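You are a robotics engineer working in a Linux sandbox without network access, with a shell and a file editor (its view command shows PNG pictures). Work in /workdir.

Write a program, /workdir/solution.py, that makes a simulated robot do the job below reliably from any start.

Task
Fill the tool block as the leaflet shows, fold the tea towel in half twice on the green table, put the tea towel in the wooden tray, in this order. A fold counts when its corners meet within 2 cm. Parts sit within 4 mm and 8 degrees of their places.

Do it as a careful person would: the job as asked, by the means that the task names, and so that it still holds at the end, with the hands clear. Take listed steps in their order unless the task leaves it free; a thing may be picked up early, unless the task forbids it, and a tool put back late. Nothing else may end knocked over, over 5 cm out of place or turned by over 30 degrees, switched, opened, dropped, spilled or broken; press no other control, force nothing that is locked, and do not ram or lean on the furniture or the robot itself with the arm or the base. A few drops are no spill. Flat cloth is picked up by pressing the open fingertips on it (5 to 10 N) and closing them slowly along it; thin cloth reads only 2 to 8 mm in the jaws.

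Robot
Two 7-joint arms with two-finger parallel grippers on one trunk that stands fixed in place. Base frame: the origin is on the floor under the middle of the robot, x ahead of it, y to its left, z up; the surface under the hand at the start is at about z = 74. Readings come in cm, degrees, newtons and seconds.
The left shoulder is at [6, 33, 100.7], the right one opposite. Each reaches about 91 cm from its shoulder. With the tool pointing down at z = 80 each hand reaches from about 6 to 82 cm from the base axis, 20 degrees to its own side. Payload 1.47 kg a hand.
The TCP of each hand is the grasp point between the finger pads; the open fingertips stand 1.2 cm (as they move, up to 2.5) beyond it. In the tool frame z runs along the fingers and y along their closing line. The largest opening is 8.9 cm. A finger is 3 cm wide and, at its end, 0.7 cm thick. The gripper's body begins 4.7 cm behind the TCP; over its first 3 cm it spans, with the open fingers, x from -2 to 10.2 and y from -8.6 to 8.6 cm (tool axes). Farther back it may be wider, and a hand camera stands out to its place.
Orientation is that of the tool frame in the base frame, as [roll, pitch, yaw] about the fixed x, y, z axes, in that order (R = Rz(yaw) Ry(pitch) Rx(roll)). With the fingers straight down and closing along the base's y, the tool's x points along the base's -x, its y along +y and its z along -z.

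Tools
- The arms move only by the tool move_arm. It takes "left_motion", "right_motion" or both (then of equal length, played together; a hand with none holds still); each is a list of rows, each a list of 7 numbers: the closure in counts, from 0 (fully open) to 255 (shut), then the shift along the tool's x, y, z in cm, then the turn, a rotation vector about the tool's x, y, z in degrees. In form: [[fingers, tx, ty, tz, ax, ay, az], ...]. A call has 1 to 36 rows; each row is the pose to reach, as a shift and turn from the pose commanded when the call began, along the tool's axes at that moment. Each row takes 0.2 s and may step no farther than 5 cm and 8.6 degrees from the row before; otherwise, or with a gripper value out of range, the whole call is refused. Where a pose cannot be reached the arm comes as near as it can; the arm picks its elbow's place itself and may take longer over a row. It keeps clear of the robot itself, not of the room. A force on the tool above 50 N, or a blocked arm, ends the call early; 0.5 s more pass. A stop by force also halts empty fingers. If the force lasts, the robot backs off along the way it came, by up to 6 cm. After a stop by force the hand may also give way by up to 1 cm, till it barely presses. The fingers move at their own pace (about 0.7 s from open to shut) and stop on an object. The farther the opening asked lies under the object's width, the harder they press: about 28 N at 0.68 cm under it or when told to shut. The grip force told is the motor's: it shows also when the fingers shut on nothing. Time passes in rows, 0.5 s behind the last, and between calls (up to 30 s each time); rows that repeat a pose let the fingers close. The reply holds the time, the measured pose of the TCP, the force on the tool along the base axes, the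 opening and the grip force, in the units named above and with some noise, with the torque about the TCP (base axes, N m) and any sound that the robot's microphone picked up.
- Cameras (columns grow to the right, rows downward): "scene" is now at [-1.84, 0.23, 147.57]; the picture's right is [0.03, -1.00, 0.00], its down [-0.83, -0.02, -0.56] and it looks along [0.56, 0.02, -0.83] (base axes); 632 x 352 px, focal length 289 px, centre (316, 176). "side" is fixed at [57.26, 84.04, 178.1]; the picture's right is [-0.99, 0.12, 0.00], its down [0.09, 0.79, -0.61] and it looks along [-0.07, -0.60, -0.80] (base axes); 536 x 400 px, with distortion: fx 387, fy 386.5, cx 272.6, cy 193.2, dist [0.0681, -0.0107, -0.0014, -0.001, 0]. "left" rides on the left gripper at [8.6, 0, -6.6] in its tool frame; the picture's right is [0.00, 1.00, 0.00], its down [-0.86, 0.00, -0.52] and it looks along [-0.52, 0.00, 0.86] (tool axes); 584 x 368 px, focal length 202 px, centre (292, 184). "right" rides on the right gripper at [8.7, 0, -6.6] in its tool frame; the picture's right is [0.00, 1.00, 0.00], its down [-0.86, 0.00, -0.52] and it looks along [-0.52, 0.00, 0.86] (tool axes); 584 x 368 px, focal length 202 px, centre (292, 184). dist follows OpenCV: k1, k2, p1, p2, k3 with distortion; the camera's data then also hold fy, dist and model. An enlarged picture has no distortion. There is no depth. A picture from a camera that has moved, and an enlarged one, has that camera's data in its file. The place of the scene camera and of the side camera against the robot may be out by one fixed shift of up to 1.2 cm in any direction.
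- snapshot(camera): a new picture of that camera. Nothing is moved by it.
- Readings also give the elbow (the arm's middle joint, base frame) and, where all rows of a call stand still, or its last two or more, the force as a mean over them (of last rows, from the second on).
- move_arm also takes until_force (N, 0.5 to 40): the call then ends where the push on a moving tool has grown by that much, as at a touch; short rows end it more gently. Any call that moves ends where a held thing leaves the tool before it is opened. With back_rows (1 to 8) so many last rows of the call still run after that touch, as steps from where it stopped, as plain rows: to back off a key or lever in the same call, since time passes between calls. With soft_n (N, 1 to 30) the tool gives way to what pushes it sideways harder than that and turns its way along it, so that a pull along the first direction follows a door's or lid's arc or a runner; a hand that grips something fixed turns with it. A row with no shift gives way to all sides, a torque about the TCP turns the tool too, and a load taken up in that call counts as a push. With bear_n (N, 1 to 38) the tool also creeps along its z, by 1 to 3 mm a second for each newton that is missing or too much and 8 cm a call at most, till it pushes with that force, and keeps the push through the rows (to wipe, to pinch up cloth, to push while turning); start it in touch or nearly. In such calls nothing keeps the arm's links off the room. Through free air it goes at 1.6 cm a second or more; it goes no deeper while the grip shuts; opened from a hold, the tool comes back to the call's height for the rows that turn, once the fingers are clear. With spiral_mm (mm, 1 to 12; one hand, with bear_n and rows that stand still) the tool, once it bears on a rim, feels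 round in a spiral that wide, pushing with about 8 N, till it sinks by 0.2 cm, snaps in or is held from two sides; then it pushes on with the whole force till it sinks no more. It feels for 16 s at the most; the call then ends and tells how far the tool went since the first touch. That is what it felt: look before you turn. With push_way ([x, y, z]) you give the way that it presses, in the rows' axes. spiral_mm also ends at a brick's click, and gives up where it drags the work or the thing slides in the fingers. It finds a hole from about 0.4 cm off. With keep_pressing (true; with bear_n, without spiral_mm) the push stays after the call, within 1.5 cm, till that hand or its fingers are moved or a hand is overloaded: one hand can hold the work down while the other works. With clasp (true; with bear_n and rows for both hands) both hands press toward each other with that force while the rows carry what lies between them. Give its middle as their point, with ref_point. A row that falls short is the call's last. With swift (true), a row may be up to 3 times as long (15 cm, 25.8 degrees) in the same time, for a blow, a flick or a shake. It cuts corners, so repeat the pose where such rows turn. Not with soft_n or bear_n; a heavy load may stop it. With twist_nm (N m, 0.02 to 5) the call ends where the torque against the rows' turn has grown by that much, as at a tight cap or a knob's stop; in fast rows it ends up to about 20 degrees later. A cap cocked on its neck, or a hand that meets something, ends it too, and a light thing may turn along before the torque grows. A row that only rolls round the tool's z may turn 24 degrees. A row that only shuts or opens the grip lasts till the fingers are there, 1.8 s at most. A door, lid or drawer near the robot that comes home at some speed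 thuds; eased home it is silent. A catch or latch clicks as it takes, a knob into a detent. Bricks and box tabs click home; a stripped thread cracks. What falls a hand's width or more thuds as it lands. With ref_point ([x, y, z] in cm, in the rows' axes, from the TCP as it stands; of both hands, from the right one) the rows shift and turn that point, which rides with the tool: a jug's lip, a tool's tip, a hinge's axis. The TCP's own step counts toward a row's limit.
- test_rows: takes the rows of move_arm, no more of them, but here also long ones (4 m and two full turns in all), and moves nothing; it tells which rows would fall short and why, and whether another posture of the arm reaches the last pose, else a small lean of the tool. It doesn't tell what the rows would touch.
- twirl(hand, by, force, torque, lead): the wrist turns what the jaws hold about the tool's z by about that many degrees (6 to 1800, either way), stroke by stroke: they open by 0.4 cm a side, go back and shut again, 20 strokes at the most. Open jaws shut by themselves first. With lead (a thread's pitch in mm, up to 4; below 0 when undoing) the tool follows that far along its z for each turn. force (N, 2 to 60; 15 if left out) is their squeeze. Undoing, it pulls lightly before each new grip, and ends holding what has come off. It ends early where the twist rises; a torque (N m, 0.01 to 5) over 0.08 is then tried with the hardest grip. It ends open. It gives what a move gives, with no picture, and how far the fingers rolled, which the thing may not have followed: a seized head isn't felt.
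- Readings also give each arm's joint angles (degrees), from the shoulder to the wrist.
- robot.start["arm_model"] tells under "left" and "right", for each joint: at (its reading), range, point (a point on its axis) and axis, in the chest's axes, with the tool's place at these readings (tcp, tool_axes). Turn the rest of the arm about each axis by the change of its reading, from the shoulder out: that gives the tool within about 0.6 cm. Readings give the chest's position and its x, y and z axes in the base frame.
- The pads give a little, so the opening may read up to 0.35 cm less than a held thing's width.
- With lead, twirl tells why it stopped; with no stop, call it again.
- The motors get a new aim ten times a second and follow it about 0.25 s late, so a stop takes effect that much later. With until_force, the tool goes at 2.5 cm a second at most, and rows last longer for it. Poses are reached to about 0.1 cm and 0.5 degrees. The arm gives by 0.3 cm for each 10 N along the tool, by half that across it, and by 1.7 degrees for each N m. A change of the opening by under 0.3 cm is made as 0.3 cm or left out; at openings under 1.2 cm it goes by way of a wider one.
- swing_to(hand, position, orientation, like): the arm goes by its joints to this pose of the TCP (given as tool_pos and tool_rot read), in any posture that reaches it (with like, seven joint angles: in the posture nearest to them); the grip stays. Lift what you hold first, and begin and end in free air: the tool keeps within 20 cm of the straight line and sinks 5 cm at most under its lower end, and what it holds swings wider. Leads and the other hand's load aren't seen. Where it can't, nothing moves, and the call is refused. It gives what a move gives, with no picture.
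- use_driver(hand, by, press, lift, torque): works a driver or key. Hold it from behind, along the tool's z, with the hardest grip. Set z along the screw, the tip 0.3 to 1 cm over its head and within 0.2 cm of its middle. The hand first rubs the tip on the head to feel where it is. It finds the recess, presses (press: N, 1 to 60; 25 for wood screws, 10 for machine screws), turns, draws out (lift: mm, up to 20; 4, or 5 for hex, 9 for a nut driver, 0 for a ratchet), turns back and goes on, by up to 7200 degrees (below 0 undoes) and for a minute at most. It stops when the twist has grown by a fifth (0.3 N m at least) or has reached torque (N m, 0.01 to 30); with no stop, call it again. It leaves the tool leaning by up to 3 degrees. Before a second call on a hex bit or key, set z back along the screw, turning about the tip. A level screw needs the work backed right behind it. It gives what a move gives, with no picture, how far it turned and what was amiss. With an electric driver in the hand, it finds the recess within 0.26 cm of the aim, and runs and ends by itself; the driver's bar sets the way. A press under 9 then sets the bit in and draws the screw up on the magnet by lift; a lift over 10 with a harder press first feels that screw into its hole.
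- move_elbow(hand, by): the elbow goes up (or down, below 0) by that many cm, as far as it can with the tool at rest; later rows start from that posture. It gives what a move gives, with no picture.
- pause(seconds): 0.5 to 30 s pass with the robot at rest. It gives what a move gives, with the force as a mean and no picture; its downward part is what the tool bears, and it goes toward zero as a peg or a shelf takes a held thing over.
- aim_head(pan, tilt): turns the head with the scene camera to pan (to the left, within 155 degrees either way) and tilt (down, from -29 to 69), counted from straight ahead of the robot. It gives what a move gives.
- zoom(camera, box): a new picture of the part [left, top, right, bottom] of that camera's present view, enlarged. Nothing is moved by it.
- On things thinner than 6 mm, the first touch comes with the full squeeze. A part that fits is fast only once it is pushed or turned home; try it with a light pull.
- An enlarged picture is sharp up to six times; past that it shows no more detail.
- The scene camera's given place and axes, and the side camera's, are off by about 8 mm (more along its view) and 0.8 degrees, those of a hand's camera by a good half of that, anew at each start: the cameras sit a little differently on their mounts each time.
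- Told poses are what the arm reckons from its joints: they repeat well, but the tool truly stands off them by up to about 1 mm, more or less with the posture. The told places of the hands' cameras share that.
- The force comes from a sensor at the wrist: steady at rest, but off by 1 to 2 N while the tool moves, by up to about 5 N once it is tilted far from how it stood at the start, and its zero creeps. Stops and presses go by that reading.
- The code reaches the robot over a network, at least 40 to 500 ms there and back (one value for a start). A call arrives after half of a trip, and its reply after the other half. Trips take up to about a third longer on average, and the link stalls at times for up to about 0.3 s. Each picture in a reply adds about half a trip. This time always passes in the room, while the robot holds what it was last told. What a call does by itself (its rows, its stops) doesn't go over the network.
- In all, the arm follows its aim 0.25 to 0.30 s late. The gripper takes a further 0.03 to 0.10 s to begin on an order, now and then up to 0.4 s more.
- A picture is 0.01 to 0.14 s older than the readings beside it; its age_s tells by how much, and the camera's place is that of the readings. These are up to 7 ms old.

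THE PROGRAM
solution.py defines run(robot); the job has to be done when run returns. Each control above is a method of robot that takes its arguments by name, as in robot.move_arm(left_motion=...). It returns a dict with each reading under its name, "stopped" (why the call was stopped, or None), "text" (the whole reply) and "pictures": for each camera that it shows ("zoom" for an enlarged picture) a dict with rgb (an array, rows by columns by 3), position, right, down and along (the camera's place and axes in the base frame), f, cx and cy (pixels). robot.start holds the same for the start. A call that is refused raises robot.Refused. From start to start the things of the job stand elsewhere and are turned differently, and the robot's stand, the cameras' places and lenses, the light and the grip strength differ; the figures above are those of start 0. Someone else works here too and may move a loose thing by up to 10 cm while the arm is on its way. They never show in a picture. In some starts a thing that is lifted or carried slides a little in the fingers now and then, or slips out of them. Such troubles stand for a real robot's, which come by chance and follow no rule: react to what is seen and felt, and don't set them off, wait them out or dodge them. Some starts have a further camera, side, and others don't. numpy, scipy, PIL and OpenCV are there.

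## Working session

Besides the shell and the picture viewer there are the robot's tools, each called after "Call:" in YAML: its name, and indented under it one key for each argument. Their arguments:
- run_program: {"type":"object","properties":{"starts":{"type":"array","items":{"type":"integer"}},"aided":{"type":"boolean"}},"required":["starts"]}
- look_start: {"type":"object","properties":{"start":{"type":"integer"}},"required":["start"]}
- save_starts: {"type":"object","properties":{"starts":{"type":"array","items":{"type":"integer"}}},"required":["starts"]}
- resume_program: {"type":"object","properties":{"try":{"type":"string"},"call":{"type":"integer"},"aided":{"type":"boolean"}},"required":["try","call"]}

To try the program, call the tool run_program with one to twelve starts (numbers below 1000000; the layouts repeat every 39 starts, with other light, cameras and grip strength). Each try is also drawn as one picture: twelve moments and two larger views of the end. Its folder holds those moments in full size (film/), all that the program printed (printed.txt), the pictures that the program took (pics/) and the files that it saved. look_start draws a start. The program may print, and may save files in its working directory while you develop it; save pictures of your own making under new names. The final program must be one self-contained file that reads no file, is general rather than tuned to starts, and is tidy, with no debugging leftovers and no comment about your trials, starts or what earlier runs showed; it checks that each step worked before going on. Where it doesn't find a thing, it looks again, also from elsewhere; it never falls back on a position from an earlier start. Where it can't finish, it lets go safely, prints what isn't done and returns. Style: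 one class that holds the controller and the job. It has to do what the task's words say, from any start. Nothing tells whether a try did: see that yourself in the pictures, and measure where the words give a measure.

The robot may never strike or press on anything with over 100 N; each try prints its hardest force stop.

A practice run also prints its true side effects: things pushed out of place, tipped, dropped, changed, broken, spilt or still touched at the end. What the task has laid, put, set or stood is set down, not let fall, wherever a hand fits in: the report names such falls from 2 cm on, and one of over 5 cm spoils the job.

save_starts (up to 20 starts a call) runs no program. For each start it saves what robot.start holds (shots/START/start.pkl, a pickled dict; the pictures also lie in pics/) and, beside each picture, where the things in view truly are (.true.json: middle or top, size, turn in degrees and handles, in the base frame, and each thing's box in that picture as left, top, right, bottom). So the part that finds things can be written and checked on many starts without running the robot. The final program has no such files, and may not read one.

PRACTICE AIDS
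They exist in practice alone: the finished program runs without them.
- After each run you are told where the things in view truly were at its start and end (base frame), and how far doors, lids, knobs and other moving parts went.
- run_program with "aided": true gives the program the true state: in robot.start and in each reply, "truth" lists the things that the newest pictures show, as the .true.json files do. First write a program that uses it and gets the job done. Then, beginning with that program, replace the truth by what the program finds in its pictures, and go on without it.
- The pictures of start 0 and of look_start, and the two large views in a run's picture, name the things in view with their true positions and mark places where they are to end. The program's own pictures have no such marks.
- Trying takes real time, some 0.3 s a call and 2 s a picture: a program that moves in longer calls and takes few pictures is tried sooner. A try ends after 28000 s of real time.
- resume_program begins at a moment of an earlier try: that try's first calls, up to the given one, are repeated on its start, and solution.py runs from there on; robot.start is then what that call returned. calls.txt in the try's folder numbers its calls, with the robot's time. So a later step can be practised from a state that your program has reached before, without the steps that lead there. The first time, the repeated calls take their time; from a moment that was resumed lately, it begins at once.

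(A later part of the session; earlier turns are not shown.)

```bash
cd /workdir && wc -l src/*.py dev/*.py && cat src/a_head.py src/b_geo.py
```

```text
    81 src/a_head.py
   322 src/b_geo.py
   287 src/c_find.py
   220 src/d_arm.py
   731 src/e_job.py
     4 src/z_tail.py
    49 dev/base.py
     7 dev/build.py
    31 dev/bundle.py
    39 dev/col.py
   108 dev/dbg.py
    45 dev/evalfind.py
    31 dev/exp_pinch.py
     9 dev/exp_t2.py
    75 dev/exp_tool.py
   146 dev/exp_towel.py
    26 dev/fing.py
    45 dev/fing2.py
    29 dev/kin.py
     1 dev/layouts.py
    76 dev/mock.py
    39 dev/mock2.py
    15 dev/mont.py
    30 dev/rec.py
    20 dev/stats.py
    17 dev/t1.py
    16 dev/t2.py
    23 dev/t3.py
    25 dev/t4.py
    10 dev/t5.py
    19 dev/v1.py
    16 dev/v2.py
    19 dev/v3.py
    15 dev/v4.py
    12 dev/x_lim.py
  2638 total
"""Fill the tool block, fold the tea towel twice and lay it in the wooden tray.

Lengths are in cm and angles in degrees (joint angles in radians). Places are in the base frame,
unless they are said to be in the hand's frame or in a thing's own. A hand pose is a pair
(position, rotation matrix); the pose of a thing that stands on the table is (x, y, yaw).
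"""
from functools import lru_cache, partial
from itertools import compress, islice, product
from types import SimpleNamespace as Record

import cv2
import numpy as np
from scipy import ndimage
from scipy.optimize import least_squares
from scipy.spatial.transform import Rotation

X, Y, Z = np.eye(3)
DOWN = np.diag([-1.0, 1.0, -1.0])
HANDS = ("left", "right")
OTHER = {"left": "right", "right": "left"}
FULL_OPENING = 8.9
LIFT = 2.5
LINK_RADIUS = 7.0
STRETCHED = np.radians(36)
TABLE = 74.0
TABLE_SIZE = (78.0, 118.0)

# The leaflet: each part goes into the hole with the ring of its own colour. First the tools,
# handle down and flat heads in line with the row, then the vials, cap up.
TOOLS = {"red": "spade", "blue": "rake", "yellow": "tamper", "purple": "brush", "pink": "dibber"}
VIALS = {"grey": "gravel vial", "orange": "sand vial", "black": "charcoal vial",
         "white": "chalk vial", "brown": "bark vial"}
NAMES = {**TOOLS, **VIALS}
FLAT_HEADS = ("red", "blue", "purple")
TOOL = Record(radius=0.75, length=15.2, handle=8.5, hole_depth=3.2, ring=1.385, row=2.65,
              hover=5.0, release=1.3)
VIAL = Record(radius=1.5, length=6.0, cap_radius=1.35, cap=1.2, hole_depth=1.6, ring=2.09, row=-1.75,
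              hover=5.5, release=0.55)
KIND = {**dict.fromkeys(TOOLS, TOOL), **dict.fromkeys(VIALS, VIAL)}
BLOCK_SIZE = np.array([24.0, 9.2, 4.0])
HOLES = {colour: np.array([4.7 * (i % 5 - 2), kind.row, BLOCK_SIZE[2]])
         for i, (colour, kind) in enumerate(KIND.items())}
LEAFLET_SIZE = np.array([19.3, 42.0, 26.5])
TRAY_SIZE = np.array([26.0, 20.0, 2.8])
TRAY_FLOOR = 0.5
TOWEL_SIZE = np.array([40.3, 28.1])
FOLDED_SIZES = np.array([TOWEL_SIZE, (40.3, 14.4), (20.3, 14.6)])

# Cloth is pinched by an edge. The inner fingertip pins it, so far in (bite), while the outer one
# comes along the table and turns the edge up.
PINCH = Record(bite=4.0, opening=5.5, press=7.0, layer=0.115, inset=6.0, slack=0.9)

# Places from which a hand looks over the table: x, y, height above the table and yaw.
VIEWPOINTS = (("left", 42, 32, 28, 10), ("right", 38, -28, 32, -5), ("left", 56, 8, 26, -5),
              ("right", 56, -18, 26, 0), ("left", 36, 4, 34, -10), ("left", 56, 46, 26, 25),
              ("right", 54, -36, 26, -30), ("right", 66, -8, 24, 5), ("left", 40, 20, 24, 90),
              ("right", 42, -8, 24, -90), ("left", 44, 40, 24, 170), ("right", 44, -20, 24, -170))

# Colours, with the table's green as the white balance: hue (None for greys) and its tolerance,
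# range of saturation, range of log brightness against the table nearby.
COLOURS = {
    "green": (-131, 30, (0.13, 0.6), (-1.2, 0.6)),
    "red": (-5, 15, (0.44, 3.0), (-1.8, 0.7)),
    "blue": (126, 22, (0.28, 3.0), (-1.8, 0.8)),
    "yellow": (-79, 9, (0.50, 3.0), (-1.0, 0.9)),
    "purple": (62, 19, (0.28, 3.0), (-1.8, 0.8)),
    "pink": (25, 15, (0.22, 0.9), (-0.9, 1.0)),
    "orange": (-61, 10, (0.50, 1.8), (-0.6, 0.8)),
    "brown": (-36, 16, (0.20, 0.9), (-1.4, 0.08)),
    "grey": (None, 0, (-1, 0.11), (-0.25, 0.48)),
    "white": (None, 0, (-1, 0.11), (0.48, 2.0)),
    "black": (None, 0, (-1, 0.16), (-4.0, -0.25)),
    "wood": (-55, 14, (0.24, 0.9), (-1.3, 0.7)),
    "paper": (None, 0, (-1, 0.15), (0.0, 2.0)),
    "stripe": (-6, 26, (0.08, 1.0), (-0.6, 1.0)),
}
NEUTRAL = np.array([0.19, 0.22], np.float32)

# Views from above share one grid over everything within reach: rows along x, columns along y.
CELL = 0.25
GRID = np.stack(np.meshgrid(np.arange(15, 115, CELL), np.arange(-85, 75, CELL), indexing="ij"), axis=-1)


# ------------------------------------------------------------------------------------- geometry

def unit(v):
    v = np.asarray(v, float)
    return v / (np.linalg.norm(v, axis=-1, keepdims=True) + 1e-12)


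def norm(v):
    return float(np.linalg.norm(v))


def turn(axis, degrees):
    return Rotation.from_rotvec(unit(axis) * np.radians(degrees)).as_matrix()


def turn_between(a, b):
    """The rotation vector (radians, base axes) that takes orientation a to b."""
    return cv2.Rodrigues(b @ a.T)[0].ravel()


def heading(v):
    return float(np.degrees(np.arctan2(v[1], v[0])))


def wrap(angle, period=360):
    return (angle + period / 2) % period - period / 2


def hand_axes(yaw, lean=0.0):
    """Fingers down; at yaw 0 the camera is on the robot's side, and the wrist leans its way."""
    return turn(Z, yaw) @ turn(Y, -lean) @ DOWN


def shifted(pose, shift):
    return pose[0] + shift, pose[1]


def between(a, b, step, degrees, count=None):
    """Poses on the straight way from a (left out) to b."""
    spin = turn_between(a[1], b[1])
    count = count or int(max(norm(b[0] - a[0]) / step, np.degrees(norm(spin)) / degrees)) + 1
    return [(a[0] + (b[0] - a[0]) * t, cv2.Rodrigues(spin * t)[0] @ a[1])
            for t in np.arange(1, count + 1) / count]


def place(pose, own):
    """Points of a thing that stands on the table, from its own frame to the base frame."""
    return np.asarray(own, float) @ turn(Z, pose[2]).T + [pose[0], pose[1], TABLE]


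def within_footprint(pose, size, points, margin=0.0):
    own = (np.asarray(points)[..., :2] - pose[:2]) @ turn(Z, pose[2])[:2, :2]
    return (abs(own) < size[:2] / 2 + margin).all(axis=-1)


def box_corners(size):
    return np.array(list(product((-0.5, 0.5), (-0.5, 0.5), (0, 1)))) * size


def solid(centre, axes, half, margin=0.0, round_=False):
    """An obstacle: a box, or a cylinder about its third axis."""
    return Record(centre=np.asarray(centre, float), axes=axes, half=np.asarray(half, float),
                  margin=margin, round=round_, extent=norm(half) + margin)


def distance_to(body, points):
    own = abs((points - body.centre) @ body.axes)
    if body.round:
        out = np.stack([np.hypot(own[..., 0], own[..., 1]), own[..., 2]], axis=-1) - body.half[1:]
    else:
        out = own - body.half
    return np.linalg.norm(np.maximum(out, 0), axis=-1) + np.minimum(out.max(axis=-1), 0) - body.margin


def frame_along(axis):
    """Axes whose third is the given one and whose first is level."""
    flat = unit(np.cross(axis, Z)) if abs(axis[2]) < 0.99 else unit(np.cross(Y, axis))
    return np.stack([flat, np.cross(axis, flat), axis], axis=1)


def part_solids(colour, foot, frame, margin=0.0):
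    kind, axis = KIND[colour], frame[:, 2]
    if kind is VIAL:
        spans = [(0, kind.length - kind.cap, kind.radius, None), (0, kind.length, kind.cap_radius, None)]
    else:
        head = (1.2, 0.35) if colour in FLAT_HEADS else (0.7, None)
        spans = [(0, kind.handle, kind.radius, None), (kind.handle, 12, 0.4, None), (11.6, kind.length, *head)]
    return [solid(foot + axis * (a + b) / 2, frame, (r, thick or r, (b - a) / 2), margin, thick is None)
            for a, b, r, thick in spans]


def fingertip(width):
    """How far the fingertips stand beyond the TCP at this opening."""
    return np.sqrt(5.5 ** 2 - (np.clip(width, 0, FULL_OPENING) / 2 - 0.85) ** 2) - 3.02


@lru_cache(maxsize=None)
def hand_pieces(width):
    """Points on the hand's convex pieces, in its own frame; the last three are its camera."""
    t, w = fingertip(width), width / 2
    wide, bend = 5.5 + 0.35 * width, t - 7 - 0.11 * width
    finger = [((-1.55, 1.55, w, w + 0.7, t), (-1.6, 1.6, w, w + 0.7, t - 4.3)),
              ((-1.0, 1.0, w + 0.7, w + 1.3, t - 0.9), (-1.0, 1.0, w + 0.7, w + 1.3, t - 4.3)),
              ((-1.5, 1.5, w + 0.5, w + 1.7, t - 3.7), (-1.5, 1.5, w + 0.5, w + 2.0, t - 5.1)),
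              ((-1.5, 1.5, w + 0.5, w + 2.0, t - 5.1), (-1.5, 1.5, 1.3, 2.7, -7.6)),
              ((-0.7, 0.7, w + 0.8, w + 2.0, t - 4.1), (-0.7, 0.7, wide - 1.8, wide, bend)),
              ((-0.7, 0.7, wide - 1.8, wide, bend), (-0.7, 0.7, 3.0, 5.2, -9.0))]
    shapes = [[(x0, x1, side * y0, side * y1, z) for x0, x1, y0, y1, z in piece]
              for side in (-1, 1) for piece in finger]
    shapes += [((-2.4, 2.4, -5.2, 5.2, -4.7), (-3.7, 3.7, -5.0, 5.0, -15.0)),
               ((-3.8, 3.8, -5.3, 5.3, -15.0), (-3.8, 3.8, -5.3, 5.3, -18.0)),
               ((9.0, 10.2, -1.5, 1.5, -6.1), (7.2, 11.2, -1.5, 1.5, -8.0)),
               ((7.2, 11.2, -1.5, 1.5, -8.0), (8.2, 9.4, -1.5, 1.5, -10.1)),
               ((7.6, 9.2, -0.6, 0.6, -8.6), (2.8, 4.4, -0.6, 0.6, -12.3))]
    pieces = []
    for ends in shapes:
        corners = np.array([[[(x, y, e[4]) for x in e[:2]] for y in e[2:4]] for e in ends])
        counts = [int(np.linalg.norm(np.diff(corners, axis=k), axis=-1).max() / 0.9) + 2 for k in range(3)]
        points = ndimage.zoom(corners, [n / 2 for n in counts] + [1], order=1, mode="nearest")
        shell = np.ones(counts, bool)
        shell[1:-1, 1:-1, 1:-1] = False
        pieces.append(points[shell])
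    return pieces


def finger_outline(width):
    """The edges of the fingertips that a hand's camera sees against the background."""
    t, rows = fingertip(width), []
    lines = (((1.0, 0, t), (-1.0, 0, t), (0, -1, 0), 10),
             ((-1.49, 0, t - 0.6), (-1.49, 0, t - 2.8), (0, -1, 0), 10),
             ((1.54, 0.7, t - 1.1), (1.54, 0.7, t - 0.5), (0, 1, 0), 6),
             ((1.54, 0.58, t - 0.1), (1.54, 0.38, t - 0.1), (1, 0, 1), 5))
    for side, (a, b, out, count) in product((-1, 1), lines):
        for point in np.linspace(a, b, count) + Y * width / 2:
            rows.append(np.array([point, unit(np.subtract(b, a)), out]) * (1, side, 1))
    return np.moveaxis(rows, 1, 0)


def arc_outline(centre, frame, radius, angles, bulge=0.0):
    """Points, tangents and outward ways of an arc about the frame's third axis."""
    a = np.radians(angles)[:, None]
    out = np.cos(a) * frame[:, 0] + np.sin(a) * frame[:, 1]
    return np.array([centre + radius * out, np.cross(frame[:, 2], out), out + bulge * frame[:, 2]])


def cylinder_outline(eye, foot, axis, radius, length, sides, ends=(0.0, 0.0), span=70):
    """A cylinder's outline from eye: its sides at the given heights, then both its ends."""
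    height = (eye - foot) @ axis
    toward = eye - foot - height * axis
    frame = np.stack([unit(toward), np.cross(axis, unit(toward)), axis], axis=1)
    graze = np.degrees(np.arccos(min(1.0, radius / max(norm(toward), 1e-6))))
    rim = arc_outline(foot, frame, radius, np.array([-graze, graze]))
    pieces = [np.array([rim[0] + s * axis, [axis, axis], rim[2]]) for s in sides]
    for level, way, chamfer in ((0.0, -1, ends[0]), (length, 1, ends[1])):
        middle = 180 if (height - level) * way > 0 else 0
        angles = middle + np.linspace(-span, span, 15)
        pieces.append(arc_outline(foot + level * axis, frame, radius - chamfer, angles, way))
    return np.concatenate(pieces, axis=1)


# ------------------------------------------------------------------------------------- pictures

def develop(raw, eye, mount, balance=None):
    """A picture taken from eye, with its camera corrected by mount, and its hue, saturation and brightness."""
    axes = np.array([raw["right"], raw["down"], raw["along"]], float)
    pic = Record(origin=eye + mount[:3] @ axes, f=raw["f"], maps={}, views={},
                 axes=Rotation.from_rotvec(mount[3:], degrees=True).as_matrix() @ axes,
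                 centre=np.array([raw["cx"], raw["cy"]]) - 0.5)
    pic.rgb = cv2.GaussianBlur(raw["rgb"].astype(np.float32), (0, 0), 0.6) + 2
    pic.free = np.ones(pic.rgb.shape[:2], np.float32)
    r, g, b = np.moveaxis(pic.rgb, 2, 0)
    green = (g > 1.08 * r) & (g > 1.12 * b) & (r > 0.7 * b) & (g > 35)
    if green.mean() > 0.05 or (balance is None and green.any()):
        balance = np.median(pic.rgb[green], axis=0)
    pic.balance = np.array([90.0, 105.0, 80.0]) if balance is None else balance
    pic.log = np.log(pic.rgb / pic.balance).astype(np.float32)
    chroma = pic.log[..., [0, 2]] - pic.log[..., 1:2] - NEUTRAL
    pic.hue = np.degrees(np.arctan2(chroma[..., 1], chroma[..., 0]))
    pic.saturation = np.linalg.norm(chroma, axis=2)
    level = pic.log.mean(axis=2)
    lit = (green & (level > -0.7)).astype(np.float32)
    total, weight = (cv2.GaussianBlur(m[::8, ::8], (0, 0), min(pic.f / 70, 12)) for m in (level * lit, lit))
    pic.brightness = level - cv2.resize(total / (weight + 0.01), level.shape[::-1])
    return pic


def project(pic, points):
    d = (np.asarray(points, float) - pic.origin) @ pic.axes.T
    return pic.centre + pic.f * d[..., :2] / np.maximum(d[..., 2:], 0.01)


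def sample(image, pixels):
    """Bilinear samples of an image at an array of pixel places; 0 outside it."""
    flat = np.clip(pixels.reshape(-1, 2), -9999, 9999).astype(np.float32)
    count = len(flat)
    flat = np.vstack([flat, np.zeros((1024 - count % 1024, 2), np.float32)]).reshape(-1, 1024, 2)
    out = cv2.remap(image, flat, None, cv2.INTER_LINEAR).reshape((-1,) + image.shape[2:])
    return out[:count].reshape(pixels.shape[:-1] + image.shape[2:])


def colour_map(pic, name):
    """How well each pixel matches a colour, from 0 to 1."""
    def within(value, limits, soft):
        return np.clip(0.5 + np.minimum(value - limits[0], limits[1] - value) / soft, 0, 1)

    if name not in pic.maps:
        hue, spread, saturation, brightness = COLOURS[name]
        match = within(pic.saturation, saturation, 0.08) * within(pic.brightness, brightness, 0.2)
        if hue is not None:
            match *= within(wrap(pic.hue - hue), (-spread, spread), 0.6 * spread)
        pic.maps[name] = match.astype(np.float32)
    return pic.maps[name]


def silhouette(pic, points, grow=0.0):
    """The pixels that a convex body covers, grown by so many cm."""
    mask = np.zeros(pic.free.shape, np.uint8)
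    depth = (points - pic.origin) @ pic.axes[2]
    if (depth > 1.5).sum() > 2:
        pixels = np.clip(project(pic, points[depth > 1.5]), -5000, 5000)
        hull = cv2.convexHull(np.round(pixels).astype(np.int32))
        cv2.fillConvexPoly(mask, hull, 1)
        cv2.polylines(mask, [hull], True, 1, int(min(2 * grow * pic.f / depth[depth > 1.5].mean(), 200)) + 1)
    return mask


def covered(pic, clouds, grow):
    """The same picture, with what convex bodies hide in it marked as not free."""
    free = pic.free.copy()
    for points in clouds:
        free *= 1 - silhouette(pic, points, grow)
    return Record(**{**vars(pic), "free": free})


def top_view(pic, image, height):
    """An image of the picture's size, laid out on GRID as if it all were at one height."""
    if height not in pic.views:
        pic.views[height] = project(pic, np.dstack([GRID, np.full(GRID.shape[:2], TABLE + height)]))
    return sample(image, pic.views[height])


def blobs(mask, least_area):
    """The connected areas of a mask on GRID, largest first, each as its points."""
    count, labels, stats, _ = cv2.connectedComponentsWithStats(mask.astype(np.uint8))
    order = sorted(range(1, count), key=lambda k: -stats[k, 4])
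    return [GRID[labels == k] for k in order if stats[k, 4] * CELL ** 2 >= least_area]


def bounding_box(points):
    """The least rectangle round the points: (x, y, heading of its long side), length, width."""
    (x, y), (a, b), angle = cv2.minAreaRect(points.astype(np.float32))
    return np.array([x, y, angle if a >= b else angle - 90]), max(a, b) + CELL, min(a, b) + CELL


def outline_pixels(pic, outline):
    """Where an outline's points lie in the picture, and the outward normals there."""
    points, tangents, outward = outline
    pixels = project(pic, points)
    along = unit(project(pic, points + 0.01 * tangents) - pixels)
    normal = np.stack([-along[..., 1], along[..., 0]], axis=-1)
    sign = np.sign(((project(pic, points + 0.01 * outward) - pixels) * normal).sum(axis=-1))
    return pixels, normal * sign[..., None]


def fit_outline(pic, model, start, spread, reaches, inside, prior=None):
    """Fits the outline model(x) to the picture's edges, looking less far for them each round.

    inside(pixels) tells how much those pixels look like the thing, and x is expected within
    spread of the prior. Returns x and, for each of the outline's points, whether an edge is there.
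    """
    x, spread = np.array(start, float), np.array(spread, float)
    prior = x.copy() if prior is None else prior
    for reach in reaches:
        outline = model(x)
        pixels, normal = outline_pixels(pic, outline)
        scale = pic.f / np.maximum((outline[0] - pic.origin) @ pic.axes[2], 1)
        half = np.maximum(reach * scale, 2.0)
        steps = np.linspace(-1, 1, int(np.clip(4 * half.max(), 9, 61))) * half[:, None]
        spots = pixels[:, None] + steps[..., None] * normal[:, None]
        side = normal[:, None] * np.clip(pic.f / 500, 0.8, 2.0)
        slope, jump = (np.linalg.norm(sample(image, spots + side) - sample(image, spots - side), axis=2)
                       for image in (pic.rgb, pic.log))
        look = inside(spots - 2.2 * side) * (1 - 0.8 * inside(spots + 2.2 * side))
        free = np.minimum(sample(pic.free, spots + 3 * side), sample(pic.free, spots - 3 * side))
        score = slope * np.sqrt(look) * ((jump > 0.1) & (look > 0.25) & (free > 0.99))
        rows, best = np.arange(len(pixels)), np.clip(score.argmax(axis=1), 1, steps.shape[1] - 2)
        a, b, c = (slope[rows, best + k] for k in (-1, 0, 1))
        offset = np.clip(0.5 * (a - c) / np.minimum(a - 2 * b + c, -1e-6), -1.5, 1.5)
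        edge = pixels + (steps[rows, best] + offset * (steps[:, 1] - steps[:, 0]))[:, None] * normal
        found, noise = score[rows, best] > 0, np.maximum(0.4, 0.12 * half)

        def misses(v):
            return ((project(pic, model(v)[0]) - edge) * normal).sum(axis=1) / noise

        def residuals(step):
            m = misses(x + step * spread)[found]
            return np.r_[np.sign(m) * np.sqrt(np.log1p(m ** 2)), (x - prior) / spread + step]

        x = x + spread * least_squares(residuals, np.zeros(len(x)), max_nfev=12).x
    return x, found & (abs(misses(x)) * noise < np.maximum(2.5 * noise, 0.09 * scale))


def fit_mount(pic, hand_pose, width):
    """How the hand's camera sits off its told place, from the fingers in its picture."""
    own = finger_outline(width)
    outline = own @ hand_pose[1].T
    outline[0] += hand_pose[0]
    dark = np.clip((-0.3 - pic.log.mean(axis=2)) / 0.2, 0, 1) * (pic.saturation < 0.22)

    def model(x):
        spin = pic.axes.T @ Rotation.from_rotvec(x[3:], degrees=True).as_matrix() @ pic.axes
        return (outline[0] - pic.origin - x[:3] @ pic.axes) @ spin.T + pic.origin, outline[1], outline[2]

    shifts = np.array(list(product(*[np.arange(-r, r, 0.12) for r in (1.1, 1.1, 1.7)])))
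    pixels = project(pic, outline[0] - (shifts @ pic.axes)[:, None])
    step = outline_pixels(pic, outline)[1] * pic.f / 80
    score = (sample(dark, pixels - step) - sample(dark, pixels + step)).mean(axis=1)
    x, found = fit_outline(pic, model, np.r_[shifts[score.argmax()], 0, 0, 0], (0.3, 0.3, 0.5, 0.08, 0.08, 0.3),
                           (0.2, 0.1, 0.05), lambda p: sample(dark, p), np.zeros(6))
    return x if score.max() > 0.55 and found.mean() > 0.65 else None
```

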